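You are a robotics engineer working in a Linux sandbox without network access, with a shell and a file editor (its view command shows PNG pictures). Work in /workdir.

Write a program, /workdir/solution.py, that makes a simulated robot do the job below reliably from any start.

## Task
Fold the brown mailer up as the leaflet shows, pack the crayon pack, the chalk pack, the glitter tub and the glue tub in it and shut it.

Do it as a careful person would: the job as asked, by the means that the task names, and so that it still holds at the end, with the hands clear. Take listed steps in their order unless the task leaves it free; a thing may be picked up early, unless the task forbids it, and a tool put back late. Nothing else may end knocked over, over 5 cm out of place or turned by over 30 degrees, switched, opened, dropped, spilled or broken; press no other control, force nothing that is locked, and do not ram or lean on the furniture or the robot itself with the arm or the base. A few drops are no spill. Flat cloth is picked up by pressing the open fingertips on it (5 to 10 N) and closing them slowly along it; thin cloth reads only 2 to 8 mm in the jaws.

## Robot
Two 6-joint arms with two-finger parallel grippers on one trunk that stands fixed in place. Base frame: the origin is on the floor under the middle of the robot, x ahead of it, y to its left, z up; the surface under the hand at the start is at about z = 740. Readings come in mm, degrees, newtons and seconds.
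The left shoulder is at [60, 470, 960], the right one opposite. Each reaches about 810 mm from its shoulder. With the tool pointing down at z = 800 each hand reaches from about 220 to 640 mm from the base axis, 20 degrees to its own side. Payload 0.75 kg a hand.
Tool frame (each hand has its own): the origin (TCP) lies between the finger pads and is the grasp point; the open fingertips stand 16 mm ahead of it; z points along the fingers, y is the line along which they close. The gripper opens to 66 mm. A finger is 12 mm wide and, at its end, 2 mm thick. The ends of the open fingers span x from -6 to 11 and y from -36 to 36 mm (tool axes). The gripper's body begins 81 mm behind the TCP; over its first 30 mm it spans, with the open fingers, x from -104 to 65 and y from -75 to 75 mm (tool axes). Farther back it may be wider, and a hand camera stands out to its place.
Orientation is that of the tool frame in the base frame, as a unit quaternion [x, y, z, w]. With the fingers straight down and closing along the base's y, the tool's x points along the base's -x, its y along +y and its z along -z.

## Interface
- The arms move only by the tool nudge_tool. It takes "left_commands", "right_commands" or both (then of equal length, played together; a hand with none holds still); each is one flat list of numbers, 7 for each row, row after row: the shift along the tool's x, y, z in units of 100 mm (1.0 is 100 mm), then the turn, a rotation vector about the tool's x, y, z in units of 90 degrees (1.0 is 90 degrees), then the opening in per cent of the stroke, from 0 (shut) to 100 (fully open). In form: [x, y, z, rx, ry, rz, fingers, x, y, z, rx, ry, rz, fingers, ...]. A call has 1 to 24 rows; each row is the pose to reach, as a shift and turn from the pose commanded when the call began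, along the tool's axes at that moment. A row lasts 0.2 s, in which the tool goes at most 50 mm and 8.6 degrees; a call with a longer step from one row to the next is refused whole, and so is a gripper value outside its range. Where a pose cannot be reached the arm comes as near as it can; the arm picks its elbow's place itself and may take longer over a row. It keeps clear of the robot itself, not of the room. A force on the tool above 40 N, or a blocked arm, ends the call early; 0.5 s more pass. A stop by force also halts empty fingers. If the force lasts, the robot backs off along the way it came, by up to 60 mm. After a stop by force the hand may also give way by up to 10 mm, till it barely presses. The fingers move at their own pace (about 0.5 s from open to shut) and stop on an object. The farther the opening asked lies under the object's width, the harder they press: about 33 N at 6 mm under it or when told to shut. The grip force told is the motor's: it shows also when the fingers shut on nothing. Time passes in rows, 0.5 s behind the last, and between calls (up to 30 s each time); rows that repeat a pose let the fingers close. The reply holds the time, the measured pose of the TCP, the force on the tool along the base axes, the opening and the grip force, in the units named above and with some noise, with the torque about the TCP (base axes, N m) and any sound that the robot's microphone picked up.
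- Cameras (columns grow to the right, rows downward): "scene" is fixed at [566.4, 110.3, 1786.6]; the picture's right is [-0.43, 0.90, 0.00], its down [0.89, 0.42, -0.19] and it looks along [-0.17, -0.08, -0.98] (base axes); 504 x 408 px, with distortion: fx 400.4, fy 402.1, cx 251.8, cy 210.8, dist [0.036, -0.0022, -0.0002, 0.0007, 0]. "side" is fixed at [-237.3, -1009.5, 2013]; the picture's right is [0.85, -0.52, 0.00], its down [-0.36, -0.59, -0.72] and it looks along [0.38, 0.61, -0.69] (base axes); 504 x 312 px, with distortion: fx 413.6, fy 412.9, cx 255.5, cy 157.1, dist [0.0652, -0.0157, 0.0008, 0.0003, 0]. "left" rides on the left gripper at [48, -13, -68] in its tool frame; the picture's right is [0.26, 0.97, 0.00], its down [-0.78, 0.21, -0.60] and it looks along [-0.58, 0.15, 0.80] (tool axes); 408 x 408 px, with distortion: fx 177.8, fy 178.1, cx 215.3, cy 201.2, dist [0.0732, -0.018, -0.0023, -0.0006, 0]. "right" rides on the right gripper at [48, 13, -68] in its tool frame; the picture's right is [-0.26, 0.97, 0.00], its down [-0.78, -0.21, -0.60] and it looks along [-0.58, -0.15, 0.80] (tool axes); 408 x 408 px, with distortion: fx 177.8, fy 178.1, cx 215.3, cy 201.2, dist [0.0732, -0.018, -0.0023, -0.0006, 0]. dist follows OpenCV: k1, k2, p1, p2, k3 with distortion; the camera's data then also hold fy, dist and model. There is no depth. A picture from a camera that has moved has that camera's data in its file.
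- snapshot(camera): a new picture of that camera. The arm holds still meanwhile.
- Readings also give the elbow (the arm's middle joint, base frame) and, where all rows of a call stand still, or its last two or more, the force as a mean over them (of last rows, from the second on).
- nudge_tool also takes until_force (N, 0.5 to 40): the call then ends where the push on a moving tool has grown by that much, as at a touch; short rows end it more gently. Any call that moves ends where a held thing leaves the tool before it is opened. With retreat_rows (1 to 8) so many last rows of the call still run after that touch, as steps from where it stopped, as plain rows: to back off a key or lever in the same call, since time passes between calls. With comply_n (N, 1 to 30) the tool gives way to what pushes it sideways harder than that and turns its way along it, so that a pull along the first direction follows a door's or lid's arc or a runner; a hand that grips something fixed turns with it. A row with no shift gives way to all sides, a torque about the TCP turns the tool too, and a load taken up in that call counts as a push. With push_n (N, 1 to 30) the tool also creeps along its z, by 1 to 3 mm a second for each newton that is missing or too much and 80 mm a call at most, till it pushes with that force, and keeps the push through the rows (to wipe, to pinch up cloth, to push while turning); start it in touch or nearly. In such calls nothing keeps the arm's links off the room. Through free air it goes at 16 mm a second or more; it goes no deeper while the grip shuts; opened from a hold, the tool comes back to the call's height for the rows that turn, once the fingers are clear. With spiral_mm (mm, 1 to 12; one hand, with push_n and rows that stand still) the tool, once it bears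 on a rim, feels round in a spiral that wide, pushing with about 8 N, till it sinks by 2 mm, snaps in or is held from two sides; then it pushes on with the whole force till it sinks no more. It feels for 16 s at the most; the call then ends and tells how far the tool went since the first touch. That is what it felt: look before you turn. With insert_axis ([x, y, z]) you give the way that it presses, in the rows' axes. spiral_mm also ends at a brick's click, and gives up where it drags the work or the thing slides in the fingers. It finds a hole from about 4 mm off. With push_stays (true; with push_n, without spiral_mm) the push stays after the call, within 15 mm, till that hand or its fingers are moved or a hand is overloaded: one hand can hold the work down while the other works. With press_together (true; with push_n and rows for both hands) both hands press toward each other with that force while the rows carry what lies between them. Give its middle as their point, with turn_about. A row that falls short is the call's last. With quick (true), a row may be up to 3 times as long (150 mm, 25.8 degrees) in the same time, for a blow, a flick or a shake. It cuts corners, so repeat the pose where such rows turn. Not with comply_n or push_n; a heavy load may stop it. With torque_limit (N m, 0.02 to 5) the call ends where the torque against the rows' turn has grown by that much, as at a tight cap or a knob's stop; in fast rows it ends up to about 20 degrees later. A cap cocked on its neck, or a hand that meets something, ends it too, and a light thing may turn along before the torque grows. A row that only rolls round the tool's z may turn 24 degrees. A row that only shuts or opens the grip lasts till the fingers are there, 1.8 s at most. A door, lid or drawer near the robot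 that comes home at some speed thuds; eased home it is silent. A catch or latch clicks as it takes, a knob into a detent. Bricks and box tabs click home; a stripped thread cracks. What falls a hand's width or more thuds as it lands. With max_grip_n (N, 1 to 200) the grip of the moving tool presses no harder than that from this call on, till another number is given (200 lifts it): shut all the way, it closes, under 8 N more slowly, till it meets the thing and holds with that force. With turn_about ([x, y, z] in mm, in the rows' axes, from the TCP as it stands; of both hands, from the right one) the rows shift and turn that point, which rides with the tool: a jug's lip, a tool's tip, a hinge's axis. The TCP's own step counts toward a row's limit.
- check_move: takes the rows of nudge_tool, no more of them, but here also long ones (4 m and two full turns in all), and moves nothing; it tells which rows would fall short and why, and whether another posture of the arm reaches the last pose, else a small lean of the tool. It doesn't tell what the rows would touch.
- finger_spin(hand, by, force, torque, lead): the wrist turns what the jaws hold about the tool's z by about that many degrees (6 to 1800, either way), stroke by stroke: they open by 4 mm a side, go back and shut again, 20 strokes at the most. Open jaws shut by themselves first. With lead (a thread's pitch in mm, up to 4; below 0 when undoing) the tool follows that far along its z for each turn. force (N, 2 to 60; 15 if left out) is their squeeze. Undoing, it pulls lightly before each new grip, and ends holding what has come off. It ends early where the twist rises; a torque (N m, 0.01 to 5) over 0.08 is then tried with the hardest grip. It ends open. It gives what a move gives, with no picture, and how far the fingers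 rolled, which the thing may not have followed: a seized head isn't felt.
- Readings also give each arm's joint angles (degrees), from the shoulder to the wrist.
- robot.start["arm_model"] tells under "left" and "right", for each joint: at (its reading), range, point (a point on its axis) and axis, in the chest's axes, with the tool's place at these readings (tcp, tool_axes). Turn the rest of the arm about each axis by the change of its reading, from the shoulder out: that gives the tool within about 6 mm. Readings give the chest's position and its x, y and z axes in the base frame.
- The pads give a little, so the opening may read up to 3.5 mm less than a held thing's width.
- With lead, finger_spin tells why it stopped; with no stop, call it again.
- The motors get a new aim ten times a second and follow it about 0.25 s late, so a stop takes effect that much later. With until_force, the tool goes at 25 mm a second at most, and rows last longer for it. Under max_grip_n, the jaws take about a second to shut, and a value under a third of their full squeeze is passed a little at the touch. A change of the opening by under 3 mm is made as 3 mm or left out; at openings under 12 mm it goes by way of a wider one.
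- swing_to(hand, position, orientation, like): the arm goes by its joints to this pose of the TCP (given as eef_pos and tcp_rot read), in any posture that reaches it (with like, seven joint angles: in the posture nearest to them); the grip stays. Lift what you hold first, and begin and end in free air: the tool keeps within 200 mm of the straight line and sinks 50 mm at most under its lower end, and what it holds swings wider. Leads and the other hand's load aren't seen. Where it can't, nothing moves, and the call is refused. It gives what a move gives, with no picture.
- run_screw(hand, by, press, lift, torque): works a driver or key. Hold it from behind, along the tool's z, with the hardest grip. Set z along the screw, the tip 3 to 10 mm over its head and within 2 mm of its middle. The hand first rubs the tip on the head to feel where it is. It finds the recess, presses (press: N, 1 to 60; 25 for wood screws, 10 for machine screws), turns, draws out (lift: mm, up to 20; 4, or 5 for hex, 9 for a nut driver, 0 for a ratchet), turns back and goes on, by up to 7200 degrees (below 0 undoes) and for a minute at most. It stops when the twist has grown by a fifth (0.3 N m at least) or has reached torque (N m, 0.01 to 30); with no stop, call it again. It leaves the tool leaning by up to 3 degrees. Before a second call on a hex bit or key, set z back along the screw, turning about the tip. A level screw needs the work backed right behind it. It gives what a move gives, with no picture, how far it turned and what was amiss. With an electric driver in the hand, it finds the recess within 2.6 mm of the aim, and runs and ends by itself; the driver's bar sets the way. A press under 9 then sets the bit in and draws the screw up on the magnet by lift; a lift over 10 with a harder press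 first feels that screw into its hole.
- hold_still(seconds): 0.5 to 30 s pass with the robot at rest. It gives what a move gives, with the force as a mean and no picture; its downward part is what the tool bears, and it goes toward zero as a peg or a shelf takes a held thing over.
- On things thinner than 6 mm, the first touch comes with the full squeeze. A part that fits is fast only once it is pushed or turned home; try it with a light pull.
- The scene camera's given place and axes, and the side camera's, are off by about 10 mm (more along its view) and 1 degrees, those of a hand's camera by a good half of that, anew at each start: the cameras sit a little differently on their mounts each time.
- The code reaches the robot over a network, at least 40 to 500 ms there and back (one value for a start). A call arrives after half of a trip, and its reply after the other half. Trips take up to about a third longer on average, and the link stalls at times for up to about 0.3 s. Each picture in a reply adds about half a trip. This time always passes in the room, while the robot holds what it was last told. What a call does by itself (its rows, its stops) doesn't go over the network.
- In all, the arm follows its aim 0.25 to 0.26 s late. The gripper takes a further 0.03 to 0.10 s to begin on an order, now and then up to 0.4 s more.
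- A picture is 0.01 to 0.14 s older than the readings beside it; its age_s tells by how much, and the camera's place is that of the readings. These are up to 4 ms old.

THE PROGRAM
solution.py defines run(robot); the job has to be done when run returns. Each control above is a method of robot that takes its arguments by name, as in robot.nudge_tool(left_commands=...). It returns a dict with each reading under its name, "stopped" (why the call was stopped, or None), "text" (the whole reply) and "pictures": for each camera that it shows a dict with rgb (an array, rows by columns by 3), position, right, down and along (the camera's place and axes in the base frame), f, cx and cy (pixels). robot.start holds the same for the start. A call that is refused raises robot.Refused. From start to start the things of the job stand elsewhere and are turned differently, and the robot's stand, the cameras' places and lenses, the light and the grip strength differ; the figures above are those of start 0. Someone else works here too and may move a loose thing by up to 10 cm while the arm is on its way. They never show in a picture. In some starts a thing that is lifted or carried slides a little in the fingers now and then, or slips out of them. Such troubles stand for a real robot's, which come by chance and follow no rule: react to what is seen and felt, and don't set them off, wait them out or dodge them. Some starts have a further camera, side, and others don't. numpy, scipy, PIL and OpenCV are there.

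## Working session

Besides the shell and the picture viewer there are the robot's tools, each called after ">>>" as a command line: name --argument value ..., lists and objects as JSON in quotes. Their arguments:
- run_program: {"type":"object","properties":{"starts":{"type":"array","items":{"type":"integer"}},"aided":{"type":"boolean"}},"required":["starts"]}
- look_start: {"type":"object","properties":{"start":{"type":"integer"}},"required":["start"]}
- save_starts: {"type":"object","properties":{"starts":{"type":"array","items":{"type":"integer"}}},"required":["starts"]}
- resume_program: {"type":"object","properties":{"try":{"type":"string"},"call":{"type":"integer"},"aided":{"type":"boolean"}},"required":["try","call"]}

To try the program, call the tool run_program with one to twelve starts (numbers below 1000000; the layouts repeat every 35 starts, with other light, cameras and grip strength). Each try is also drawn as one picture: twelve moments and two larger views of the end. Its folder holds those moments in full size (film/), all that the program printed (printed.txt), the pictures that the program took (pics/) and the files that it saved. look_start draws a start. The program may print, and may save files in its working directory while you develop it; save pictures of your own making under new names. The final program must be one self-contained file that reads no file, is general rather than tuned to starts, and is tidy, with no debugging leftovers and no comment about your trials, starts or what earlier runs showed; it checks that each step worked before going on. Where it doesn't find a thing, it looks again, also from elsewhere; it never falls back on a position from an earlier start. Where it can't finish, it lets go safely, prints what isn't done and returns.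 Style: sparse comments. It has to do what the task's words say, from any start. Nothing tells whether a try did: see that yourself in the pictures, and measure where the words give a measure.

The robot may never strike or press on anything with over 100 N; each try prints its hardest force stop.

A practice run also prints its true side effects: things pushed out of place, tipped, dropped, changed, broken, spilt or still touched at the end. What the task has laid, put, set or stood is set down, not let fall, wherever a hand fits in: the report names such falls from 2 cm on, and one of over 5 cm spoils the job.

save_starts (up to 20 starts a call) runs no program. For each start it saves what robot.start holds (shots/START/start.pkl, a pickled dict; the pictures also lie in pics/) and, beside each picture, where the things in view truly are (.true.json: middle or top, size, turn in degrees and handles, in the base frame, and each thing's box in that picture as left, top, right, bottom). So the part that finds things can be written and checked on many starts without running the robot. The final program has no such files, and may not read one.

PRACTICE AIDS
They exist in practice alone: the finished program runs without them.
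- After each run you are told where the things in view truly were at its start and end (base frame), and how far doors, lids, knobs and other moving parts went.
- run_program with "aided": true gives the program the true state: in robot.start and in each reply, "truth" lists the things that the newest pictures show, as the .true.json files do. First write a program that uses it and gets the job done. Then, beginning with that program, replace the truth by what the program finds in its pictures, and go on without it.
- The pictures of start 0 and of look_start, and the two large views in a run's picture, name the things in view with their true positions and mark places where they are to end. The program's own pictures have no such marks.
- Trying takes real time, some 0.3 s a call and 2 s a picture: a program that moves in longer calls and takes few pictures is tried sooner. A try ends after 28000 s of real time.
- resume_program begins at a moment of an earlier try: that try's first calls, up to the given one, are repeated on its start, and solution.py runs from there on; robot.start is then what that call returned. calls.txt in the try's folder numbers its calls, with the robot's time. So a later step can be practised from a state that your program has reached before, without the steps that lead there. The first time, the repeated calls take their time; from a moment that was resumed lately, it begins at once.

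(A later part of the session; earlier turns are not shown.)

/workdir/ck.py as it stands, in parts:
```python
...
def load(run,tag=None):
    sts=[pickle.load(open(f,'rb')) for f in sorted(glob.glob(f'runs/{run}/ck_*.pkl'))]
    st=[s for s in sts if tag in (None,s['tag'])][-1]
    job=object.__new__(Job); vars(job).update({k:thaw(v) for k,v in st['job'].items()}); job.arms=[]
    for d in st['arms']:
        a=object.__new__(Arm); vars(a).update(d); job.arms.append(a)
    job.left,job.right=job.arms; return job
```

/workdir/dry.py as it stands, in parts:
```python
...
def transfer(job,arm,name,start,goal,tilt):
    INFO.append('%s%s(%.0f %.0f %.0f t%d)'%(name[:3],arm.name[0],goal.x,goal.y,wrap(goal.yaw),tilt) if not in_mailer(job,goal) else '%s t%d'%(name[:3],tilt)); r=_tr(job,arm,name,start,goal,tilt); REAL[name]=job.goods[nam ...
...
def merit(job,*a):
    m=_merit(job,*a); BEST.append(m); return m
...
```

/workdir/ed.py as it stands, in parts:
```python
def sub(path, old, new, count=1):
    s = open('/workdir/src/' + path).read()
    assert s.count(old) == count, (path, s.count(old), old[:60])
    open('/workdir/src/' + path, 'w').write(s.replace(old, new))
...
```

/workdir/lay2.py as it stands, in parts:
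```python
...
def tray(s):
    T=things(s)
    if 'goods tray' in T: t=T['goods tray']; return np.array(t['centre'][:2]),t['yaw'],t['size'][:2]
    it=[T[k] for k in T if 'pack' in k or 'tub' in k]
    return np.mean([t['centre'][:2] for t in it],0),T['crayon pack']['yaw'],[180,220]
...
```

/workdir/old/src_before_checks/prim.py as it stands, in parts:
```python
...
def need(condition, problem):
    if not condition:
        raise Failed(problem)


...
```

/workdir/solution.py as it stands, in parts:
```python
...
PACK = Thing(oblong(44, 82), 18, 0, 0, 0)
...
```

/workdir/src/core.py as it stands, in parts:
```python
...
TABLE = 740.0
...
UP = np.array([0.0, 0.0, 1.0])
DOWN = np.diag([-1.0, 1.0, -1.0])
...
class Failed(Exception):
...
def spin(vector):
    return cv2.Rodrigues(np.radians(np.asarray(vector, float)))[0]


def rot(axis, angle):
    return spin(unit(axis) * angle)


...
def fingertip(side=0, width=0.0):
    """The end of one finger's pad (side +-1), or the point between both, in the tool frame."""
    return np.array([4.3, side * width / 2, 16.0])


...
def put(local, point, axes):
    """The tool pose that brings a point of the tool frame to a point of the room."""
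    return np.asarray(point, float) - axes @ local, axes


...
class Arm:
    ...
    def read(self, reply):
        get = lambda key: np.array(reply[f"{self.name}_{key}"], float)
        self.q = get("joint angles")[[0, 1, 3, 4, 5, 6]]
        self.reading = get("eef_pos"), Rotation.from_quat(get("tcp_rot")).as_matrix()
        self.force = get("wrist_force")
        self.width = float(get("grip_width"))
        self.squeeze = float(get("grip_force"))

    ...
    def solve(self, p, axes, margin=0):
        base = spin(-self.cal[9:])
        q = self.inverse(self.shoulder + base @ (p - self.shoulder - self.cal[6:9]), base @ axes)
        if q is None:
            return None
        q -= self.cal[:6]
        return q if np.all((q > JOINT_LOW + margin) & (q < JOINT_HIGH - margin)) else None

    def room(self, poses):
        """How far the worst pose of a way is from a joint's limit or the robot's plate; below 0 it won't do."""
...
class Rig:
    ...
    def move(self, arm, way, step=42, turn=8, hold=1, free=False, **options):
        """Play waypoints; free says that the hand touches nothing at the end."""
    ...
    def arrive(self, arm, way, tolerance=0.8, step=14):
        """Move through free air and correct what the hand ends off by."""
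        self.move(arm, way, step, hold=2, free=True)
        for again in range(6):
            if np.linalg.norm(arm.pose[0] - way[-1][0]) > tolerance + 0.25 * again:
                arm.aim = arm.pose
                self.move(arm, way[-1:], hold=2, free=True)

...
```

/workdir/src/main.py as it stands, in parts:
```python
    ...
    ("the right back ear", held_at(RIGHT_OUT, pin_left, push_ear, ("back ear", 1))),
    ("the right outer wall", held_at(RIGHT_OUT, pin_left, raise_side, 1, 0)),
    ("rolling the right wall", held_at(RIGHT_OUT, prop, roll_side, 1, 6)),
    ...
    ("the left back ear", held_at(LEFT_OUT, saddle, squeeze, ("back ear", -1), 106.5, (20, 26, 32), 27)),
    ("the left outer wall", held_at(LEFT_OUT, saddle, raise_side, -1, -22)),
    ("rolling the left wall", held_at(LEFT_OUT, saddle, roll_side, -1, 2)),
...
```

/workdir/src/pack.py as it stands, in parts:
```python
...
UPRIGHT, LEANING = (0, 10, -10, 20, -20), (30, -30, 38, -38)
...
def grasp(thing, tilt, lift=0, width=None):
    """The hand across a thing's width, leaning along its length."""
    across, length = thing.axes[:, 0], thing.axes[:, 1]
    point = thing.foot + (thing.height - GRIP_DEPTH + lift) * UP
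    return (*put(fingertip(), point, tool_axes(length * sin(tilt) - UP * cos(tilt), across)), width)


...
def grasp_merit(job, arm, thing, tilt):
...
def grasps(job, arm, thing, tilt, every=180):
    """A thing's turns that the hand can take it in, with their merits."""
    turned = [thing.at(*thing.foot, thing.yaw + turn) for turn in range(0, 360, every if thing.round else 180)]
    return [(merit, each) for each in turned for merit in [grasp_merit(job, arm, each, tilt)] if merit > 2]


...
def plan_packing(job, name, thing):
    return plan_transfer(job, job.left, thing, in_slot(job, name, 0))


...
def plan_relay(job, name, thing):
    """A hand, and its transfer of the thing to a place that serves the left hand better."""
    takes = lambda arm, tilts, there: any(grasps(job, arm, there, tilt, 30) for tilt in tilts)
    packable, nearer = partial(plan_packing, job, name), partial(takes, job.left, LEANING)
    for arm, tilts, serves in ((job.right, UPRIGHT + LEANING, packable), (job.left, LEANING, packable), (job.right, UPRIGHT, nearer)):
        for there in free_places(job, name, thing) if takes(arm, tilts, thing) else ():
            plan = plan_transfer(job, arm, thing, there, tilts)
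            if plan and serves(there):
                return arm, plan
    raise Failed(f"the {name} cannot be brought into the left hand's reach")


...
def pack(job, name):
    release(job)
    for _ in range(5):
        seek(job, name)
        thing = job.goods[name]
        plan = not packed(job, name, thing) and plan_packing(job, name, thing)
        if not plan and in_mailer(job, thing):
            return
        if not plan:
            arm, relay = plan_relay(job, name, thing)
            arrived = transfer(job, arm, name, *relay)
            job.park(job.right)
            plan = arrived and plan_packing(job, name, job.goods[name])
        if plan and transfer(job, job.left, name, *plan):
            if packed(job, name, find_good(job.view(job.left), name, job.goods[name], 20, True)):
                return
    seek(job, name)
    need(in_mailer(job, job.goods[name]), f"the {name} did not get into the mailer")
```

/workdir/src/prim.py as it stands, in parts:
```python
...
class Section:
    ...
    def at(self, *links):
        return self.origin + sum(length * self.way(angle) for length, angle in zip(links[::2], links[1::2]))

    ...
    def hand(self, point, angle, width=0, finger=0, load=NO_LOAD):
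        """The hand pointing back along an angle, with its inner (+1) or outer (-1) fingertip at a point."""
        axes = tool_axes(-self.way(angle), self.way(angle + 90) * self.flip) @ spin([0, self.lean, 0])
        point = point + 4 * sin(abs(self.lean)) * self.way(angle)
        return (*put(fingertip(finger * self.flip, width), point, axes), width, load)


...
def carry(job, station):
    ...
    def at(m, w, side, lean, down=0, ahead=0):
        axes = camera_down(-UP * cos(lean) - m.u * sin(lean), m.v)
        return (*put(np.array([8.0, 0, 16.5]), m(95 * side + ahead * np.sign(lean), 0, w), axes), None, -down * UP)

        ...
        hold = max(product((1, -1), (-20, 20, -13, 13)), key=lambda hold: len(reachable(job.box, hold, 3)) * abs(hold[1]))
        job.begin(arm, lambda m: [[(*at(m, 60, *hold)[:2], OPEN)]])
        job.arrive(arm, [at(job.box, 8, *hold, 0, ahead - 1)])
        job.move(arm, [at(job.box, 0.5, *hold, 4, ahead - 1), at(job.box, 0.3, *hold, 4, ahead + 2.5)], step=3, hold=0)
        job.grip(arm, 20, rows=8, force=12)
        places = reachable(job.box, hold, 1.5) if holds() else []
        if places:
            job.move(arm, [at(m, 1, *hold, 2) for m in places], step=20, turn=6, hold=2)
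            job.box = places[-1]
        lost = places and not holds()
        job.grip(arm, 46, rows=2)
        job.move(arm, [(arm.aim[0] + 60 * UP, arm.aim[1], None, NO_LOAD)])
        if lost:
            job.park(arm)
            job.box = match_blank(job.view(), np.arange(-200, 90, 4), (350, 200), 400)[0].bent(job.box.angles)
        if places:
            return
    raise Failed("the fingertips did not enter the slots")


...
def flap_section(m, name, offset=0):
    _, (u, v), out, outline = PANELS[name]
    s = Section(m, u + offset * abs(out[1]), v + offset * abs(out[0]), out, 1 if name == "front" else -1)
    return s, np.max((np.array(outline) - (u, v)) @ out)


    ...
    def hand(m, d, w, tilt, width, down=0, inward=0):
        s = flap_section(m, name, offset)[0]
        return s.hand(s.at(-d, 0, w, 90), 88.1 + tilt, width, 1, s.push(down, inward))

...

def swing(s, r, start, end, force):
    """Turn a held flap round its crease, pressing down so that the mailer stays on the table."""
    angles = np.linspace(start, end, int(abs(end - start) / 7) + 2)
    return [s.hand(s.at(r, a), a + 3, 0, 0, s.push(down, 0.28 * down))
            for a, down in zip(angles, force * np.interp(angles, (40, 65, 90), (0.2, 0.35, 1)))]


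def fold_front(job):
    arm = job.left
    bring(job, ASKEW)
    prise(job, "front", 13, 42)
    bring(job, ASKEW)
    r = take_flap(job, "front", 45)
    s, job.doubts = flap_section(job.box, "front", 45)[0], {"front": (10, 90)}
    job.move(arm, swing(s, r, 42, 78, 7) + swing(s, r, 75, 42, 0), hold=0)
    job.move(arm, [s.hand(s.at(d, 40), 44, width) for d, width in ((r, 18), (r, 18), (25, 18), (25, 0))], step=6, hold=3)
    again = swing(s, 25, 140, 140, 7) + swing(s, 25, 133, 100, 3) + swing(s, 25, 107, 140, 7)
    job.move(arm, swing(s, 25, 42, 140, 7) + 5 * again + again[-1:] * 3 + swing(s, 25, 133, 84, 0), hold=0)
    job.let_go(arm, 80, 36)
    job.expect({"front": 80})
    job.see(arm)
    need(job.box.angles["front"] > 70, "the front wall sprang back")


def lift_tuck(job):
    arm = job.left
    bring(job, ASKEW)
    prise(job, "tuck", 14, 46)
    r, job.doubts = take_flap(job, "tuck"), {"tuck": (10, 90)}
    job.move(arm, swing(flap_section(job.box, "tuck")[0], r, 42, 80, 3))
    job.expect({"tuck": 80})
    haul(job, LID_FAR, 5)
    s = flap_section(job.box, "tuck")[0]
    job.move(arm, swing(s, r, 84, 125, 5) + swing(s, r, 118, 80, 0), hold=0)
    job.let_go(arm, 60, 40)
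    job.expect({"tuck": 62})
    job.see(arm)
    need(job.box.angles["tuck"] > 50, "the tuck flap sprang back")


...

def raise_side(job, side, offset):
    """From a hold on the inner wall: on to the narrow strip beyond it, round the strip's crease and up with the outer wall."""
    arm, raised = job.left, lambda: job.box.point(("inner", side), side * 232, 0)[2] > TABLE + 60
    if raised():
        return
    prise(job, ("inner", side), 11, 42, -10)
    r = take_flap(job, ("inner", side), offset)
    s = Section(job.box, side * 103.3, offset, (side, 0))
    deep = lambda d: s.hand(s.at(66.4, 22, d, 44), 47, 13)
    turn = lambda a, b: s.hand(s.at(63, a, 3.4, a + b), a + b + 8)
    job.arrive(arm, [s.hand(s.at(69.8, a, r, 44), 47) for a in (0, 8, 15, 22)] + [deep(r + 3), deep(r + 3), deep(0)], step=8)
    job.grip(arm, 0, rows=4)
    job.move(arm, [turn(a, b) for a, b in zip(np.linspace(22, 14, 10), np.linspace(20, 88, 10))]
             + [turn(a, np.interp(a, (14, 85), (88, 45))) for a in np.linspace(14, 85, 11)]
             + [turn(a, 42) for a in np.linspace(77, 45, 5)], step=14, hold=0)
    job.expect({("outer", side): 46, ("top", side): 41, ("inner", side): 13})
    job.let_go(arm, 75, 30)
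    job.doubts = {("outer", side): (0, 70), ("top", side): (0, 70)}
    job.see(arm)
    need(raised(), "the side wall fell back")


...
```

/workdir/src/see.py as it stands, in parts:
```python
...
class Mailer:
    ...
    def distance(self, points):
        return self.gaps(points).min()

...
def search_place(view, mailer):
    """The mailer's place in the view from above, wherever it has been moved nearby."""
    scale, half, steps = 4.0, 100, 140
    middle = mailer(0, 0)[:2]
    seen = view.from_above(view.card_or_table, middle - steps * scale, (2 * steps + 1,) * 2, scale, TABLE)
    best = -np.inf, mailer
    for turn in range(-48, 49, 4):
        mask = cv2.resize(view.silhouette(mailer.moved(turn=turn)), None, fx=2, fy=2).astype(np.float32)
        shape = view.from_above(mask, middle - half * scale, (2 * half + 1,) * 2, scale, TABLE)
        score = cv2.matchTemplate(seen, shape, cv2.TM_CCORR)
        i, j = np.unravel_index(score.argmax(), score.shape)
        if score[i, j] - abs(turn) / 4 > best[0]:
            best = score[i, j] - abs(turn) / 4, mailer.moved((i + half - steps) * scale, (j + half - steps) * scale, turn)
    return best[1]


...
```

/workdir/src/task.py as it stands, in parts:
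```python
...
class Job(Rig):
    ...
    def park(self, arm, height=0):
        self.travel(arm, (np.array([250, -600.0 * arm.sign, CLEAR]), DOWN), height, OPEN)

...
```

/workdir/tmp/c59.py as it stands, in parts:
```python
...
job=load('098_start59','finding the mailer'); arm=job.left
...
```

```bash
cd /workdir && cat src/core.py; cat mk.sh; cat exp.py; cat ck.py
```

```text
"""Fold a roll-end mailer, pack four things from the tray into it and shut it.

Lengths are in mm and angles in degrees. The mailer's frame has u to its right,
v from its front wall toward the lid and w up.
"""
import re
from functools import partial
from itertools import product, takewhile

import cv2
import numpy as np
from scipy.ndimage import map_coordinates
from scipy.spatial.transform import Rotation

TABLE = 740.0
OPEN = 66.0
UP = np.array([0.0, 0.0, 1.0])
DOWN = np.diag([-1.0, 1.0, -1.0])
UPPER_ARM, FOREARM, HAND = 305.9, 300.0, 199.7
JOINT_LOW = np.array([-170, -100, 8, -170, 9, -171])
JOINT_HIGH = np.array([170, 68.5, 174, 170, 124, 171])
FRICTION_LAG = np.array([0.1, 0.62, 0.4, 0.1, 0.1, 0.1])
JOINT_STIFFNESS = np.array([69, 265, 260, 60, 115, 60.0])
NO_LOAD = np.zeros(3)


def block(*spans):
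    steps = [np.linspace(a, b, int((b - a) / 24) + 2) for a, b in spans]
    return np.stack(np.meshgrid(*steps), -1).reshape(-1, 3)


BODY = np.vstack([block((-28, 28), (-75, 75), (-110, -78)), block((28, 68), (-25, 25), (-95, -68)),
                  block((-125, -28), (-22, 22), (-150, -97)), block((-35, 35), (-30, 30), (-230, -110))])
FINGER = np.array([(x, y, 16 - h) for h in range(0, 75, 12) for x in (-0.7 - 0.365 * h, 9.3 + 0.2 * h)
                   for y in (0.1 * h, np.interp(h, (0, 36, 56, 76), (2.3, 18, 25, 28)))])


class Failed(Exception):
    pass


def need(condition, problem):
    if not condition:
        raise Failed(problem)


# ---------------------------------------------------------------- geometry

def unit(v):
    v = np.asarray(v, float)
    return v / np.linalg.norm(v)


def sin(a):
    return np.sin(np.radians(a))


def cos(a):
    return np.cos(np.radians(a))


def heading(v):
    return np.degrees(np.arctan2(v[1], v[0]))


def wrap(a, period=360):
    return (a + period / 2) % period - period / 2


def spin(vector):
    return cv2.Rodrigues(np.radians(np.asarray(vector, float)))[0]


def rot(axis, angle):
    return spin(unit(axis) * angle)


def turn_between(a, b):
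    return Rotation.from_matrix(b @ a.T).as_rotvec(degrees=True)


def tool_axes(along, closing):
    z = unit(along)
    x = unit(np.cross(closing, z))
    return np.column_stack([x, np.cross(z, x), z])


def fingertip(side=0, width=0.0):
    """The end of one finger's pad (side +-1), or the point between both, in the tool frame."""
    return np.array([4.3, side * width / 2, 16.0])


def hand_points(poses, width):
    finger = FINGER + [0, width / 2, 0]
    points = np.vstack([BODY, finger, finger * [1, -1, 1]])
    return np.vstack([p + points @ axes.T for p, axes, *_ in poses])


def put(local, point, axes):
    """The tool pose that brings a point of the tool frame to a point of the room."""
    return np.asarray(point, float) - axes @ local, axes


def backed(pose, distance):
    return (pose[0] - distance * pose[1][:, 2], *pose[1:])


# ---------------------------------------------------------------- arms

class Arm:
    """One arm. Poses are true ones: the calibration and the joints' lag are allowed for here."""

    def __init__(self, name, reply):
        self.name = name
        self.sign = -1 if name == "left" else 1
        self.shoulder = np.array([60.0, -470.0 * self.sign, 960.0])
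        self.cal = np.zeros(12)
        self.mount = np.zeros(6)
        self.lag = np.column_stack([FRICTION_LAG, np.zeros(6)])
        self.lag_cov = np.array([np.diag([0.25 * b, 0.3]) ** 2 for b in FRICTION_LAG])
        self.drag = np.zeros(6)
        self.opening = OPEN
        self.read(reply)
        self.restart()

    def read(self, reply):
        get = lambda key: np.array(reply[f"{self.name}_{key}"], float)
        self.q = get("joint angles")[[0, 1, 3, 4, 5, 6]]
        self.reading = get("eef_pos"), Rotation.from_quat(get("tcp_rot")).as_matrix()
        self.force = get("wrist_force")
        self.width = float(get("grip_width"))
        self.squeeze = float(get("grip_force"))

    def restart(self):
        self.sent, self.aim, self.load, self.adrift = self.reading, self.pose, NO_LOAD, True
        self.drag[:] = 0
        self.lag[:, 1] = 0
        self.lag_cov[:, 1, 1] += 0.25

    @property
    def pose(self):
        return self.correct(self.q, *self.reading, self.cal)

    def tip(self, side=0):
        p, axes = self.pose
        return p + axes @ fingertip(side, self.width)

    def forward(self, q):
        out = np.array([cos(q[0]), self.sign * sin(q[0]), 0])
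        upper = out * sin(q[1] + 11.3) + UP * cos(q[1] + 11.3)
        fore = out * sin(q[1] + q[2]) + UP * cos(q[1] + q[2])
        pitch = spin(self.sign * fore * q[3]) @ [-out[1], out[0], 0]
        z = spin(pitch * q[4]) @ fore
        y = spin(self.sign * z * q[5]) @ pitch
        return self.shoulder + UPPER_ARM * upper + FOREARM * fore + HAND * z, tool_axes(z, y)

    def inverse(self, p, axes):
        z = axes[:, 2]
        d = p - HAND * z - self.shoulder
        span = np.linalg.norm(d)
        if not 60 < span < 603:
            return None
        corner = lambda a, b: np.degrees(np.arccos((a * a + span * span - b * b) / (2 * a * span)))
        swept = lambda a, b, about: np.degrees(np.arctan2(np.cross(a, b) @ about, a @ b))
        out = unit([d[0], d[1], 0])
        slope = np.degrees(np.arccos(d[2] / span))
        upper, lower = slope - corner(UPPER_ARM, FOREARM) - 11.3, slope + corner(FOREARM, UPPER_ARM)
        fore = out * sin(lower) + UP * cos(lower)
        pitch = unit(np.cross(fore, z))
        return np.array([self.sign * heading(d), upper, lower - upper,
                         swept(np.cross(UP, out), pitch, self.sign * fore), swept(fore, z, pitch),
                         swept(pitch, axes[:, 1], self.sign * z)])

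    def correct(self, q, p, axes, cal):
        """Where a frame on the hand truly is, given where the motors read it."""
        (p0, a0), (p1, a1), base = self.forward(q), self.forward(q + cal[:6]), spin(cal[9:])
        change = a1 @ a0.T
        return self.shoulder + cal[6:9] + base @ (p1 + change @ (p - p0) - self.shoulder), base @ change @ axes

    def solve(self, p, axes, margin=0):
        base = spin(-self.cal[9:])
        q = self.inverse(self.shoulder + base @ (p - self.shoulder - self.cal[6:9]), base @ axes)
        if q is None:
            return None
        q -= self.cal[:6]
        return q if np.all((q > JOINT_LOW + margin) & (q < JOINT_HIGH - margin)) else None

    def room(self, poses):
        """How far the worst pose of a way is from a joint's limit or the robot's plate; below 0 it won't do."""
        worst, q = np.inf, None
        for p, axes, *_ in poses:
            last, q = q, self.solve(p, axes)
            if q is None or last is not None and np.abs(q - last).max() > 150:
                return -1
            body = p + BODY @ axes.T
            plate = np.maximum(body[:, 0] - 186, body[:, 2] - 842).min()
            worst = min(worst, (q - JOINT_LOW).min(), (JOINT_HIGH - q).min(), plate)
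        return worst

    def behind(self, pose, distance):
        """The pose backed off along the hand, as far as the arm gets."""
        return next((backed(pose, d) for d in range(distance, 0, -5) if self.room([backed(pose, d)]) > 2), pose)

    def loaded(self, p, axes, load, margin=-1.5):
        """The joints' aim that holds a pose while the fingertips push with a force."""
        q = self.solve(p, axes, margin)
        if q is None or not load.any():
            return q
        tips = np.array([a + b @ fingertip() for a, b in map(self.forward, q + np.vstack([np.zeros(6), 0.01 * np.eye(6)]))])
        levers = (tips[1:] - tips[0]) / 1000 / np.radians(0.01)
        return q + np.degrees(levers @ load / JOINT_STIFFNESS)

    def commands(self, rows):
        """The poses to command, each led by the joints' friction lag, so that the hand follows the rows."""
        last, drag, out = self.loaded(*self.aim, self.load, -5), self.drag, []
        for p, axes, opening, load in rows:
            q = self.loaded(p, axes, load)
            if q is None:
                raise Failed(f"the {self.name} hand cannot reach {np.round(p)}")
            if last is not None:
                drag = np.clip(drag + (q - last) / 0.15, -1, 1)
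            last = q
            out.append((*self.forward(q + self.lag[:, 0] * drag - self.lag[:, 1]), opening, drag))
        return out

    def learn_lag(self, travel):
        sent, reached = self.inverse(*self.sent), self.inverse(*self.reading)
        if sent is None or reached is None or np.abs(reached - sent).max() > 3:
            return
        for j, error in enumerate(reached - sent):
            cov, h = self.lag_cov[j], np.array([-self.drag[j], 1.0])
            cov[1, 1] += (0.05 + min(0.3, 0.0015 * travel)) ** 2
            gain = cov @ h / (h @ cov @ h + 0.1 ** 2)
            self.lag[j] += gain * (error - h @ self.lag[j])
            cov -= np.outer(gain, h @ cov)

    def polar(self, p, axes):
        d = p - HAND * axes[:, 2] - self.shoulder
        local = rot(UP, -heading(d)) @ axes
        across = np.cross(-UP, local[:, 2])
        size = max(np.linalg.norm(across), 1e-9)
        lean = across / size * np.degrees(np.arctan2(size, -local[2, 2]))
        twist = heading((spin(-lean) @ local @ DOWN)[:, 0])
        return np.array([heading(d), np.hypot(d[0], d[1]), p[2], lean[0], lean[1], twist])

    def unpolar(self, c):
        axes = rot(UP, c[0]) @ spin([c[3], c[4], 0]) @ rot(UP, c[5]) @ DOWN
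        rise, radius = c[2] - HAND * axes[2, 2] - self.shoulder[2], c[1]
        while True:
            p = self.shoulder + rot(UP, c[0]) @ [radius, 0, rise] + HAND * axes[:, 2]
            if radius < c[1] - 60 or self.solve(p, axes) is not None:
                return p, axes
            radius -= 3

    def route(self, goal, height=0, opening=None, start=None):
        """Waypoints up to a height, round the shoulder and down to the goal."""
        start, end = self.polar(*(start or self.aim)), self.polar(*goal[:2])
        above = [np.r_[c[:2], max(c[2], height), c[3:]] for c in (start, end)]
        way = []
        for a, b in ((start, above[0]), above, (above[1], end)):
            shift = np.linalg.norm(self.unpolar(b)[0] - self.unpolar(a)[0])
            swing = abs(b[0] + b[5] - a[0] - a[5]) + np.linalg.norm(b[3:5] - a[3:5])
            n = int(np.ceil(max(shift / 36, swing / 7) - 0.01))
            way += [(*self.unpolar(a + (b - a) * i / n), opening, NO_LOAD) for i in range(1, n + 1)]
        return way[:-1] + [(*goal[:2], opening, NO_LOAD)]


def subdivide(start, way, step, turn):
    """Rows along waypoints (position, axes[, opening[, load]]); what is left out or None stays as it was."""
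    p, axes, opening, load = start
    rows = []
    for waypoint in way:
        p1, axes1, opening1, load1 = (*waypoint, None, None)[:4]
        opening, load1 = opening if opening1 is None else opening1, load if load1 is None else load1
        swing = turn_between(axes, axes1)
        n = max(1, int(np.ceil(max(np.linalg.norm(p1 - p) / step, np.linalg.norm(swing) / turn,
                                   np.linalg.norm(load1 - load) / 5))))
        rows += [(p + (p1 - p) * t, spin(swing * t) @ axes, opening, load + (load1 - load) * t)
                 for t in np.arange(1, n + 1) / n]
        p, axes, load = p1, axes1, load1
    return rows


class Rig:
    def __init__(self, robot):
        self.robot = robot
        self.left, self.right = Arm("left", robot.start), Arm("right", robot.start)
        self.arms = self.left, self.right
        self.clicks = 0

    def nudge(self, arm, order, **options):
        p0, axes0 = arm.sent
        rows = [float(x) for p, axes, opening, *_ in order
                for x in (*axes0.T @ (p - p0) / 100, *axes0.T @ turn_between(axes0, axes) / 90, 100 * opening / OPEN)]
        reply = self.robot.nudge_tool(**{f"{arm.name}_commands": rows}, **options)
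        for each in self.arms:
            each.read(reply)
        self.clicks += reply["text"].count("click")
        return reply

    def anchor(self, arm):
        """Nudges count from the last command, which a stop changes: make it a known pose again."""
        (p, axes), q = arm.sent, arm.q
        if arm.adrift:
            arm.read(self.robot.swing_to(hand=arm.name, position=p.tolist(), like=[*q[:2], 0.0, *q[2:]],
                                         orientation=Rotation.from_matrix(axes).as_quat().tolist()))
            arm.adrift = False

    def move(self, arm, way, step=42, turn=8, hold=1, free=False, **options):
        """Play waypoints; free says that the hand touches nothing at the end."""
        rows, origin = subdivide((*arm.aim, arm.opening, arm.load), way, step, turn), arm.aim[0]
        rows += rows[-1:] * hold
        while rows:
            order = self.within_limits(arm, rows)
            order = order[:int(np.ceil(len(order) / np.ceil(len(order) / 24)))]
            reply = self.nudge(arm, order, **options)
            slip = re.search(r"row (\d+).*left the tool", reply["stopped"] or "")
            *arm.sent, arm.opening, arm.drag, done = order[int(slip[1]) - 1 if slip else -1]
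            if done:
                *arm.aim, _, arm.load = rows[done - 1]
            rows = rows[done:]
            for each in self.arms if reply["stopped"] else ():
                each.adrift = True
                if slip or each is not arm:
                    self.anchor(each)
            if not slip and (reply["stopped"] or "approached as far as" in reply["text"]):
                arm.restart()
                raise Failed(f"the {arm.name} hand was stopped")
        if free:
            arm.learn_lag(np.linalg.norm(arm.aim[0] - origin))

    @staticmethod
    def within_limits(arm, rows):
        """Commands in steps that a row can take, each with the number of rows that are done by then."""
        last, out = (*arm.sent, arm.opening, NO_LOAD), []
        for done, (p, axes, opening, drag) in enumerate(arm.commands(rows)):
            pieces = subdivide(last, [(p, axes, opening)], 49, 8.5)
            out += [(*piece[:3], drag, done + (piece is pieces[-1])) for piece in pieces]
            last = p, axes, opening, NO_LOAD
        return out

    def travel(self, arm, goal, height=0, opening=None):
        self.move(arm, arm.route(goal, height, opening), hold=2, free=True)

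    def arrive(self, arm, way, tolerance=0.8, step=14):
        """Move through free air and correct what the hand ends off by."""
        self.move(arm, way, step, hold=2, free=True)
        for again in range(6):
            if np.linalg.norm(arm.pose[0] - way[-1][0]) > tolerance + 0.25 * again:
                arm.aim = arm.pose
                self.move(arm, way[-1:], hold=2, free=True)

    def grip(self, arm, opening, rows=3, force=200):
        self.move(arm, [(*arm.aim, opening)], hold=rows, max_grip_n=force)

    def let_go(self, arm, back, opening):
        self.move(arm, [(*arm.aim, opening, NO_LOAD)] * 3 + [arm.behind(arm.aim, back)], step=25, hold=0, max_grip_n=200)
#!/bin/bash
# mk.sh [exp.py] : dev build;  mk.sh final : tidy build
cd /workdir; P="src/core.py src/see.py src/goods.py src/task.py src/prim.py $(ls src/pack.py 2>/dev/null) src/main.py"
if [ "$1" = final ]; then cat $P > solution.py; else cat $P src/dev.py ${1:-exp.py} > solution.py; fi
python3 -c "import ast;ast.parse(open('/workdir/solution.py').read())"
TRIES, LAST, ORACLE = 4, None, False
import pickle,glob,sys
exec(''.join(open('src/%s.py'%p).read() for p in 'core see goods task prim pack main'.split()))
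np.set_printoptions(precision=0,suppress=True,linewidth=170)
def thaw(x):
    if isinstance(x, tuple) and len(x) == 2 and isinstance(x[0], str) and x[0][0] == '@':
        o = object.__new__(globals()[x[0][1:]]); vars(o).update(x[1]); return o
    if isinstance(x, dict): return {k: thaw(v) for k, v in x.items()}
    return x
def load(run,tag=None):
    sts=[pickle.load(open(f,'rb')) for f in sorted(glob.glob(f'runs/{run}/ck_*.pkl'))]
    st=[s for s in sts if tag in (None,s['tag'])][-1]
    job=object.__new__(Job); vars(job).update({k:thaw(v) for k,v in st['job'].items()}); job.arms=[]
    for d in st['arms']:
        a=object.__new__(Arm); vars(a).update(d); job.arms.append(a)
    job.left,job.right=job.arms; return job
```

```bash
cd /workdir && cat ed.py && cp -r src old/src_101 && cat > tmp/e1.py <<'EOF'
exec(open('ed.py').read())
sub('prim.py', '''    deep = lambda d: s.hand(s.at(66.4, 22, d, 44), 47, 13)
    turn = lambda a, b: s.hand(s.at(63, a, 3.4, a + b), a + b + 8)
    job.arrive(arm, [s.hand(s.at(69.8, a, r, 44), 47) for a in (0, 8, 15, 22)] + [deep(r + 3), deep(r + 3), deep(0)], step=8)
''', '''    deep = lambda d: s.hand(s.at(66.4, 22, d, 44), 47, 13)
    turn = lambda a, b: s.hand(s.at(63, a, 3.4 - bite, a + b), a + b + 8)
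    job.arrive(arm, [s.hand(s.at(69.8, a, r, 44), 47) for a in (0, 8, 15, 22)] + [deep(r + 3), deep(r + 3), deep(-bite)], step=8)
''')
sub('prim.py', 'def raise_side(job, side, offset):', 'def raise_side(job, side, offset, bite):')
sub('main.py', 'raise_side, 1, 0)', 'raise_side, 1, 0, 0.5)')
sub('main.py', 'raise_side, -1, -22)', 'raise_side, -1, -22, 2.5)')
sub('see.py', 'for turn in range(-48, 49, 4):', 'for turn in range(-120, 121, 4):')
sub('see.py', "wherever it has been moved nearby.", "wherever it has been moved or turned to nearby.")
sub('prim.py', '''    job.box = places[-1]


def take_front''', '''    job.box = places[-1]
    need(arm.width > 1, "the mailer slipped out of the fingers")


def take_front''')
sub('prim.py', '''def swing(s, r, start''', '''def take_deeper(job, s, r, deeper):
    job.move(job.left, [s.hand(s.at(d, 40), 44, width) for d, width in ((r, 18), (r, 18), (deeper, 18), (deeper, 0))], step=6, hold=3)
    return deeper


def swing(s, r, start''')
sub('prim.py', '''    job.move(arm, [s.hand(s.at(d, 40), 44, width) for d, width in ((r, 18), (r, 18), (25, 18), (25, 0))], step=6, hold=3)
    again = swing(s, 25, 140, 140, 7) + swing(s, 25, 133, 100, 3) + swing(s, 25, 107, 140, 7)
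    job.move(arm, swing(s, 25, 42, 140, 7) + 5 * again + again[-1:] * 3 + swing(s, 25, 133, 84, 0), hold=0)
''', '''    r = take_deeper(job, s, r, 25)
    again = swing(s, r, 140, 140, 7) + swing(s, r, 133, 100, 3) + swing(s, r, 107, 140, 7)
    job.move(arm, swing(s, r, 42, 140, 7) + 5 * again + again[-1:] * 3 + swing(s, r, 133, 84, 0), hold=0)
''')
sub('prim.py', '''    job.move(arm, swing(flap_section(job.box, "tuck")[0], r, 42, 80, 3))
''', '''    s = flap_section(job.box, "tuck")[0]
    if r > 37:
        r = take_deeper(job, s, r, 33)
    job.move(arm, swing(s, r, 42, 80, 3))
''')
EOF
python3 tmp/e1.py; grep -n "find\|FAILED\|CKPT" runs/100_start49/log.txt | tail -30; cat pr.py | head -30; python3 pr.py tuck 100
```

```text
def sub(path, old, new, count=1):
    s = open('/workdir/src/' + path).read()
    assert s.count(old) == count, (path, s.count(old), old[:60])
    open('/workdir/src/' + path, 'w').write(s.replace(old, new))
def swap(path, head, new):
    """replace the top-level or method definition starting with head"""
    s = open('/workdir/src/' + path).read(); import re
    assert s.count(head) == 1, (path, s.count(head), head)
    a = s.index(head); ind = len(head) - len(head.lstrip(' '))
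    m = re.search(r'\n\n+(?= {0,%d}\S)' % ind, s[a:])
    b = a + m.start() if m else len(s.rstrip('\n'))
    open('/workdir/src/' + path, 'w').write(s[:a] + new.strip('\n') + s[b:])
74:CKPT the left wing | call 401 t 832 real 1307
76:  find crayo s (458 -42 81) d -2 3 -4 0 
77:  find chalk s (440 -123 76) d -3 0 -4 0 
78:  find glitt s (359 -23 0) d -3 1 -4 0 
79:  find glue  s (343 -103 0) d -3 -1 -4 0 
80:  find crayo l (461 -45 81) d 1 0 0 0 
81:  find crayo l (461 -45 81) d 1 0 0 0 
82:  find crayo l (291 325 -46) d -3 0 0 0 
83:  find crayo l None [212.0, 312.0, 749.0] 
85:  find crayo s None [212.0, 312.0, 749.0] 
86:  find crayo s (209 313 -48) d -3 1 0 -2 
87:  find chalk s (440 -121 76) d -3 2 0 0 
88:  find glitt s (360 -21 0) d -3 3 0 0 
89:  find glue  s (343 -101 0) d -3 1 0 0 
90:FAILED 428 packing the crayon pack : the crayon pack cannot be brought into the left hand's reach ['pack', 'plan_relay']
94:  find crayo s (209 313 -48) d -3 1 0 -2 
95:  find chalk s (440 -121 76) d -3 2 0 0 
96:  find glitt s (360 -21 0) d -3 3 0 0 
97:  find glue  s (343 -101 0) d -3 1 0 0 
98:FAILED 438 packing the crayon pack : the crayon pack cannot be brought into the left hand's reach ['pack', 'plan_relay']
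102:  find crayo s (209 313 -48) d -3 1 0 -2 
103:  find chalk s (440 -121 76) d -3 2 0 0 
104:  find glitt s (360 -21 0) d -3 3 0 0 
105:  find glue  s (343 -101 0) d -3 1 0 0 
106:FAILED 448 packing the crayon pack : the crayon pack cannot be brought into the left hand's reach ['pack', 'plan_relay']
110:  find crayo s (209 313 -48) d -3 1 0 -2 
111:  find chalk s (440 -121 76) d -3 2 0 0 
112:  find glitt s (360 -21 0) d -3 3 0 0 
113:  find glue  s (343 -101 0) d -3 1 0 0 
114:FAILED 458 packing the crayon pack : the crayon pack cannot be brought into the left hand's reach ['pack', 'plan_relay']
# pr.py runs... : prise attempts
exec(open('ck.py').read())
import re
np.set_printoptions(precision=1)
which=sys.argv[1]
for run in [r for pre in sys.argv[2:] for r in sorted(glob.glob('runs/%s_start*'%pre))]:
    try: M=[m for m in pickle.load(open(run+'/moves.pkl','rb')) if m['who']=='prise']
    except Exception: continue
    L=[l for l in open(run+'/log.txt') if re.match(r'\d+ prise',l)]
    for i,m in enumerate(M):
        if i+1<len(M) and m['opening']<60 and M[i-1]['opening']==66 and m['load'].any():
            b=thaw(m['box']); p,a=M[i-1]['pose']; c=b.local(p)
            name='front' if c[1]<-50 else 'tuck' if c[1]>200 else ('inner',int(np.sign(c[0])))
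            if which not in str(name): continue
            s=flap_section(b,name)[0]
            tips=lambda m:[m['pose'][0]+m['pose'][1]@fingertip(k*s.flip,m['width']) for k in (1,-1)]
            i0,o0=tips(M[i-1]); i1,o1=tips(m); i2,o2=tips(M[i+1])
            r=lambda x:(x-s.origin)@s.out
            res=[l for l in L if int(l.split()[0])>=M[i+1]['n']][0]
            key={'front':'fw','tuck':'tf',('inner',1):'riw',('inner',-1):'liw'}[name]
            out=re.search(key+r'=(-?\d+)',res); d=re.search(r' d (\S+) (\S+)',res)
            lean=np.degrees(np.arcsin(a[:,2]@np.cross(UP,s.out)))
            print(run[5:].replace('_start',' '),m['n'],'zi %.1f dz %.1f lean %.1f ri %.1f'%(i0[2]-TABLE,o0[2]-i0[2],lean,r(i0)),'ld %.0f f %.0f'%(-m['load'][2],M[i-1]['f'][2]),'| w %.1f sq %.0f dz %.1f sl %.1f'%(m['width'],m['squeeze'],o1[2]-i1[2],r(i1)-r(i0)),'| w %.1f sq %.0f sl %.1f zi %.1f f %.0f'%(M[i+1]['width'],M[i+1]['squeeze'],r(i2)-r(i1),i2[2]-TABLE,M[i+1]['f'][2]),'=>',out and out[1])
100 43 109 zi 1.4 dz -2.5 lean 0.2 ri -10.7 ld 26 f 26 | w 65.4 sq 12 dz -2.6 sl 0.1 | w 57.0 sq 7 sl 1.7 zi 2.9 f 24 => 21
100 49 103 zi 2.6 dz -2.4 lean 0.0 ri -9.9 ld 23 f 27 | w 64.4 sq 12 dz -2.5 sl 0.1 | w 53.2 sq 6 sl 2.8 zi 4.6 f 25 => 20
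100 51 105 zi 2.8 dz -2.7 lean -0.1 ri -9.8 ld 25 f 25 | w 64.1 sq 12 dz -2.6 sl 0.1 | w 52.9 sq 13 sl 2.2 zi 4.9 f 24 => 19
100 53 147 zi 1.5 dz -2.6 lean -0.2 ri -8.6 ld 24 f 23 | w 62.7 sq 13 dz -2.5 sl -0.5 | w 53.9 sq 12 sl 1.5 zi 3.0 f 23 => 18
100 54 89 zi 1.7 dz -2.7 lean 0.2 ri -10.3 ld 29 f 26 | w 64.8 sq 11 dz -2.7 sl -0.0 | w 58.2 sq 10 sl -1.1 zi 3.7 f 29 => 21
100 56 126 zi 2.7 dz -2.3 lean -0.2 ri -9.9 ld 26 f 29 | w 63.4 sq 12 dz -2.3 sl 0.2 | w 46.1 sq 0 sl -2.2 zi 4.1 f 22 => 12
100 59 115 zi 2.5 dz -2.5 lean -0.3 ri -9.6 ld 26 f 30 | w 63.6 sq 11 dz -2.5 sl 0.2 | w 54.6 sq 7 sl 3.0 zi 4.3 f 16 => 19
100 61 91 zi 2.7 dz -2.8 lean 0.3 ri -11.1 ld 30 f 31 | w 65.2 sq 12 dz -2.8 sl 0.0 | w 56.7 sq 10 sl 2.4 zi 4.4 f 28 => 22
100 63 116 zi 3.1 dz -2.5 lean -0.2 ri -9.2 ld 26 f 27 | w 62.9 sq 12 dz -2.5 sl 0.3 | w 52.8 sq 10 sl 2.2 zi 5.7 f 25 => 18
100 64 138 zi -0.4 dz -2.6 lean -0.1 ri -9.6 ld 24 f 26 | w 63.2 sq 13 dz -2.5 sl 0.5 | w 47.9 sq 0 sl -1.6 zi 1.5 f 23 => 11
100 67 93 zi 2.2 dz -2.2 lean -0.1 ri -8.8 ld 25 f 27 | w 63.4 sq 13 dz -2.4 sl -0.0 | w 57.2 sq 8 sl 1.3 zi 4.2 f 26 => 20
100 68 126 zi 3.7 dz -2.6 lean -0.0 ri -9.2 ld 25 f 28 | w 63.2 sq 12 dz -2.8 sl 0.0 | w 53.0 sq 13 sl 3.7 zi 5.6 f 27 => 21
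```

```bash
cd /workdir && cat > tmp/d49.py <<'EOF'
exec(open('ck.py').read())
job=load('100_start49','the left wing')
print(job.box.x,job.box.y,job.box.yaw, job.tray.foot, job.tray.yaw)
th=PACK.at(209,313,TABLE,-48)
for tilt in (0,20,-20,30,-30,38,-38,45,-45,50,-50):
    for turn in (0,180):
        t=th.at(*th.foot,th.yaw+turn)
        poses=[grasp(t,tilt,l) for l in (0,40,94)]
        print(tilt,turn,[round(job.left.room([p])) for p in poses],round(grasp_merit(job,job.left,t,tilt),1), job.left.solve(*poses[0][:2],-30))
# map: share of yaws with some grasp by some arm
for tl in (UPRIGHT+LEANING, UPRIGHT+LEANING+(45,-45)):
  print(tl)
  for y in range(440,-161,-40):
    print(y, ' '.join('%2d'%sum(any(grasps(job,arm,PACK.at(x,y,TABLE,yaw),t) for arm in job.arms for t in tl) for yaw in range(0,180,20)) if job.box.distance(np.array([[x,y,750.]]))>25 else ' .' for x in range(205,346,20)))
EOF
time python3 tmp/d49.py; grep -h "find .* s (" runs/09[89]*/log.txt runs/100*/log.txt | wc -l
```

```text
388.69498574495583 199.94890435835407 -88.57035462124428 [408. -70. 740.] 78
0 0 [-2, 23, 29] -9.1 [ 46.  10. 149.   4.  21. -93.]
0 180 [-12, 23, 29] -19.1 [ 43.  10. 149.   4.  21.  85.]
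20 0 [-34, 6, 30] -41.2 [ 65.  15. 147. -36.  31. -37.]
20 180 [-6, 21, 31] -6.7 [ 25.  16. 146.  41.  32.  33.]
-20 0 [-3, 24, 31] -8.0 [  27.   15.  146.   41.   32. -146.]
-20 180 [-39, 1, 30] -46.0 [ 63.  14. 147. -37.  31. 142.]
30 0 [-63, -23, 31] -69.9 [ 72.  20. 144. -42.  39. -24.]
30 180 [-3, 19, 33] -2.7 [ 18.  21. 142.  46.  41.  21.]
-30 0 [-1, 22, 31] -5.6 [  19.   20.  143.   47.   41. -158.]
-30 180 [-55, -15, 31] -61.1 [ 71.  19. 145. -43.  39. 155.]
38 0 [-87, -47, 7] -93.7 [ 77.  25. 141. -44.  46. -18.]
38 180 [2, 21, 35] 1.9 [ 13.  26. 139.  47.  48.  15.]
-38 0 [-2, 14, 23] -2.0 [  14.   24.  140.   48.   48. -164.]
-38 180 [-69, -29, 25] -69.0 [ 76.  24. 142. -44.  46. 162.]
45 0 [-108, -68, -14] -114.2 [ 81.  30. 138. -44.  52. -14.]
45 180 [10, 20, 37] 7.6 [ 10.  31. 136.  48.  54.  12.]
-45 0 [3, 10, 18] 3.1 [  11.   29.  137.   48.   54. -168.]
-45 180 [-72, -42, 12] -73.6 [ 80.  28. 139. -45.  53. 166.]
50 0 [-118, -82, -28] -118.2 [ 83.  34. 136. -44.  57. -11.]
50 180 [15, 23, 38] 8.0 [  8.  34. 134.  48.  59.   9.]
-50 0 [1, 7, 15] 1.0 [   8.   33.  135.   48.   59. -170.]
-50 180 [-80, -51, 3] -80.6 [ 82.  32. 137. -45.  57. 168.]
(0, 10, -10, 20, -20, 30, -30, 38, -38)
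440  4  5  6  9  9  9  9  9
400  3  4  6  9  9  9  9  9
360  3  4  6  9  9  9  9  9
320  3  5  6  9  9  .  .  .
280  3  5  5  9  9  .  .  .
240  3  5  5  9  9  .  .  .
200  4  5  6  9  9  .  .  .
160  4  5  6  9  9  .  .  .
120  4  4  6  9  9  .  .  .
80  4  6  6  9  9  .  .  .
40  4  6  6  9  9  9  9  9
0  4  6  6  9  9  9  9  9
-40  4  6  6  9  9  9  9  9
-80  4  6  6  9  9  9  9  9
-120  4  6  6  9  9  9  9  9
-160  4  6  6  9  9  9  9  9
(0, 10, -10, 20, -20, 30, -30, 38, -38, 45, -45)
440  4  5  8  9  9  9  9  9
400  3  4  8  9  9  9  9  9
360  3  4  7  9  9  9  9  9
320  3  5  7  9  9  .  .  .
280  3  5  6  9  9  .  .  .
240  3  5  5  9  9  .  .  .
200  4  5  6  9  9  .  .  .
160  4  5  6  9  9  .  .  .
120  4  4  7  9  9  .  .  .
80  4  6  7  9  9  .  .  .
40  4  6  7  9  9  9  9  9
0  4  6  8  9  9  9  9  9
-40  4  6  8  9  9  9  9  9
-80  4  6  8  9  9  9  9  9
-120  4  6  8  9  9  9  9  9
-160  4  6  8  9  9  9  9  9
320
real	0m24.024s
user	0m24.170s
sys	0m0.040s
```

```bash
cd /workdir && cat > tmp/e2.py <<'EOF'
exec(open('ed.py').read())
sub('pack.py', '''    """A hand, and its transfer of the thing to a place that serves the left hand better."""''', '''    """A hand, and its transfer of the thing to a place that serves the left hand better; or None."""''')
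sub('pack.py', '''                return arm, plan
    raise Failed(f"the {name} cannot be brought into the left hand's reach")
''', '''                return arm, name, *plan
    return None


def draw_out(job, thing):
    """Draw a thing away from the robot's plate, with the shut fingertips on its top."""
    def way(twist, lean):
        axes = spin([0, lean, 0]) @ rot(UP, twist) @ DOWN
        at = lambda x, h, force=0: (*put(fingertip(), [x, thing.y, thing.z + thing.height + h], axes), 0, -force * UP)
        return [at(thing.x, 60), at(thing.x, 8)], [at(thing.x, 0), at(thing.x, 0, 6), at(278, 0, 6), at(278, 0)], [at(278, 60)]

    need(thing.x < 265, "no hand can take it where it lies")
    arm = job.left if thing.y > 0 else job.right
    into, draw, away = max((way(*each) for each in product(range(0, 360, 30), (10, 20, 30))), key=partial(job.merit, arm))
    job.go(arm, into[0])
    job.arrive(arm, into[1:], 1.5)
    job.move(arm, draw + away, step=5)
''')
sub('pack.py', '''        if not plan:
            arm, relay = plan_relay(job, name, thing)
            arrived = transfer(job, arm, name, *relay)
            job.park(job.right)
            plan = arrived and plan_packing(job, name, job.goods[name])
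''', '''        if not plan:
            relay = plan_relay(job, name, thing)
            arrived = transfer(job, *relay) if relay else draw_out(job, thing)
            job.park(job.right)
            plan = arrived and plan_packing(job, name, job.goods[name])
''')
EOF
python3 tmp/e2.py; cat > tmp/d49.py <<'EOF'
exec(open('ck.py').read())
job=load('100_start49','the left wing')
class J(Job):
    def go(s,arm,p): print(arm.name, 'go', p[0], p[1][:,2].round(2)*100, end=' ')
    def arrive(s,*a): pass
    def move(s,arm,way,**k): print('merit',round(s.merit(arm,[way,[]]),1))
job.__class__=J
for x,y in ((209,313),(200,200),(200,100),(200,20),(200,-20),(240,-150),(200,420)):
    draw_out(job,PACK.at(x,y,TABLE,0))
EOF
python3 tmp/d49.py; grep -n "plan_relay\|transfer" src/dev.py dry.py; ./mk.sh; grep -n "CKPT" runs/100_start64/log.txt | head -4
```

```text
left go [210. 317. 834.] [-17.   0. -98.] merit 14.3
left go [199. 200. 835.] [-17.   0. -98.] merit 14.2
left go [199. 100. 835.] [-17.   0. -98.] merit 14.2
left go [205.  24. 833.] [-34.   0. -94.] merit 15
right go [205. -16. 833.] [-34.   0. -94.] merit 15
right go [ 250. -150.  832.] [-34.   0. -94.] merit 15
left go [212. 420. 830.] [-50.   0. -87.] merit 15
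dry.py:42:_tr=transfer
dry.py:44:def transfer(job,arm,name,start,goal,tilt):
2:CKPT finding the mailer | call 37 t 87 real 78
16:CKPT the front wall | call 130 t 266 real 342
```

>>> resume_program --try "100_start49" --call 401 --aided true

```text
start 49: the program ran to its end; ended at 1231 s after 175 calls; force stops 0; side effects: none; picture: runs/101_start49/film.png
truly, at the start (base frame, mm): brown mailer middle [325.0, 284.0, 741.0], turned -119.0 degrees; crayon pack middle [460.0, -45.0, 753.0], turned -99.0 degrees; brown mailer inside top [328.0, 282.0, 743.0], turned -119.0 degrees; chalk pack middle [443.0, -123.0, 753.0], turned -104.0 degrees; glitter tub middle [362.0, -24.0, 756.0], turned -102.0 degrees; glue tub middle [346.0, -102.0, 756.0], turned -102.0 degrees; brown mailer back wall middle [406.0, 239.0, 741.0], turned to -0.0 degrees (shut 90.0, open 0.0); brown mailer left back ear middle [467.0, 351.0, 741.0], turned to 0.0 degrees (shut 90.0, open 0.0); goods tray middle [411.0, -75.0, 746.0], turned -102.0 degrees; brown mailer left outer wall middle [391.0, 402.0, 741.0], turned to 0.0 degrees (shut 90.0, open 0.0); brown mailer lid middle [486.0, 195.0, 741.0], turned to -0.0 degrees (shut 90.0, open 0.0); brown mailer front wall middle [244.0, 330.0, 741.0], turned to 0.0 degrees (shut 90.0, open 0.0); brown mailer left wall top middle [408.0, 433.0, 741.0], turned to 0.0 degrees (shut 90.0, open 0.0); brown mailer right inner wall middle [225.0, 106.0, 741.0], turned to 0.0 degrees (shut 90.0, open 0.0); brown mailer left lid wing middle [543.0, 295.0, 741.0], turned to 0.0 degrees (shut 90.0, open 0.0); brown mailer right back ear middle [343.0, 128.0, 741.0], turned to 0.0 degrees (shut 90.0, open 0.0)
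truly, at the end (base frame, mm): brown mailer middle [395.0, 202.0, 741.0], turned -88.0 degrees; crayon pack middle [397.0, 255.0, 752.0], turned -92.0 degrees; brown mailer inside top [399.0, 202.0, 743.0], turned -88.0 degrees; chalk pack middle [394.0, 204.0, 752.0], turned 91.0 degrees; glitter tub middle [421.0, 152.0, 755.0], turned -72.0 degrees; glue tub middle [378.0, 153.0, 755.0], turned -40.0 degrees; brown mailer left wall top middle [392.0, 302.0, 805.0], turned to 89.1 degrees (shut 90.0, open 0.0); brown mailer left front ear middle [357.0, 301.0, 772.0], turned to 89.5 degrees (shut 90.0, open 0.0); brown mailer left outer wall middle [392.0, 306.0, 773.0], turned to 89.6 degrees (shut 90.0, open 0.0); brown mailer left lid wing middle [391.0, 293.0, 781.0], turned to 93.6 degrees (shut 90.0, open 0.0); brown mailer left inner wall middle [392.0, 298.0, 774.0], turned to 90.2 degrees (shut 90.0, open 0.0); brown mailer left back ear middle [425.0, 303.0, 771.0], turned to 89.6 degrees (shut 90.0, open 0.0)
truly, parts that move: brown mailer back wall turns from 90 (shut) to 0 (open) degrees: -0 at the start, -0.1 to 137.1 on the way, 91.2 at the end; brown mailer left back ear turns from 90 (shut) to 0 (open) degrees: 0 at the start, -1.1 to 172 on the way, 89.6 at the end; brown mailer left outer wall turns from 90 (shut) to 0 (open) degrees: 0 at the start, -0.1 to 90.5 on the way, 89.6 at the end; brown mailer lid turns from 90 (shut) to 0 (open) degrees: -0 at the start, -30.5 to 88.7 on the way, 88.7 at the end; brown mailer front wall turns from 90 (shut) to 0 (open) degrees: 0 at the start, 0 to 139.6 on the way, 89.2 at the end; brown mailer left wall top turns from 90 (shut) to 0 (open) degrees: 0 at the start, -0.2 to 98.8 on the way, 89.1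 at the end; brown mailer right inner wall turns from 90 (shut) to 0 (open) degrees: 0 at the start, 0 to 106.2 on the way, 86.2 at the end; brown mailer left lid wing turns from 90 (shut) to 0 (open) degrees: 0 at the start, 0 to 172 on the way, 93.6 at the end
all done
```

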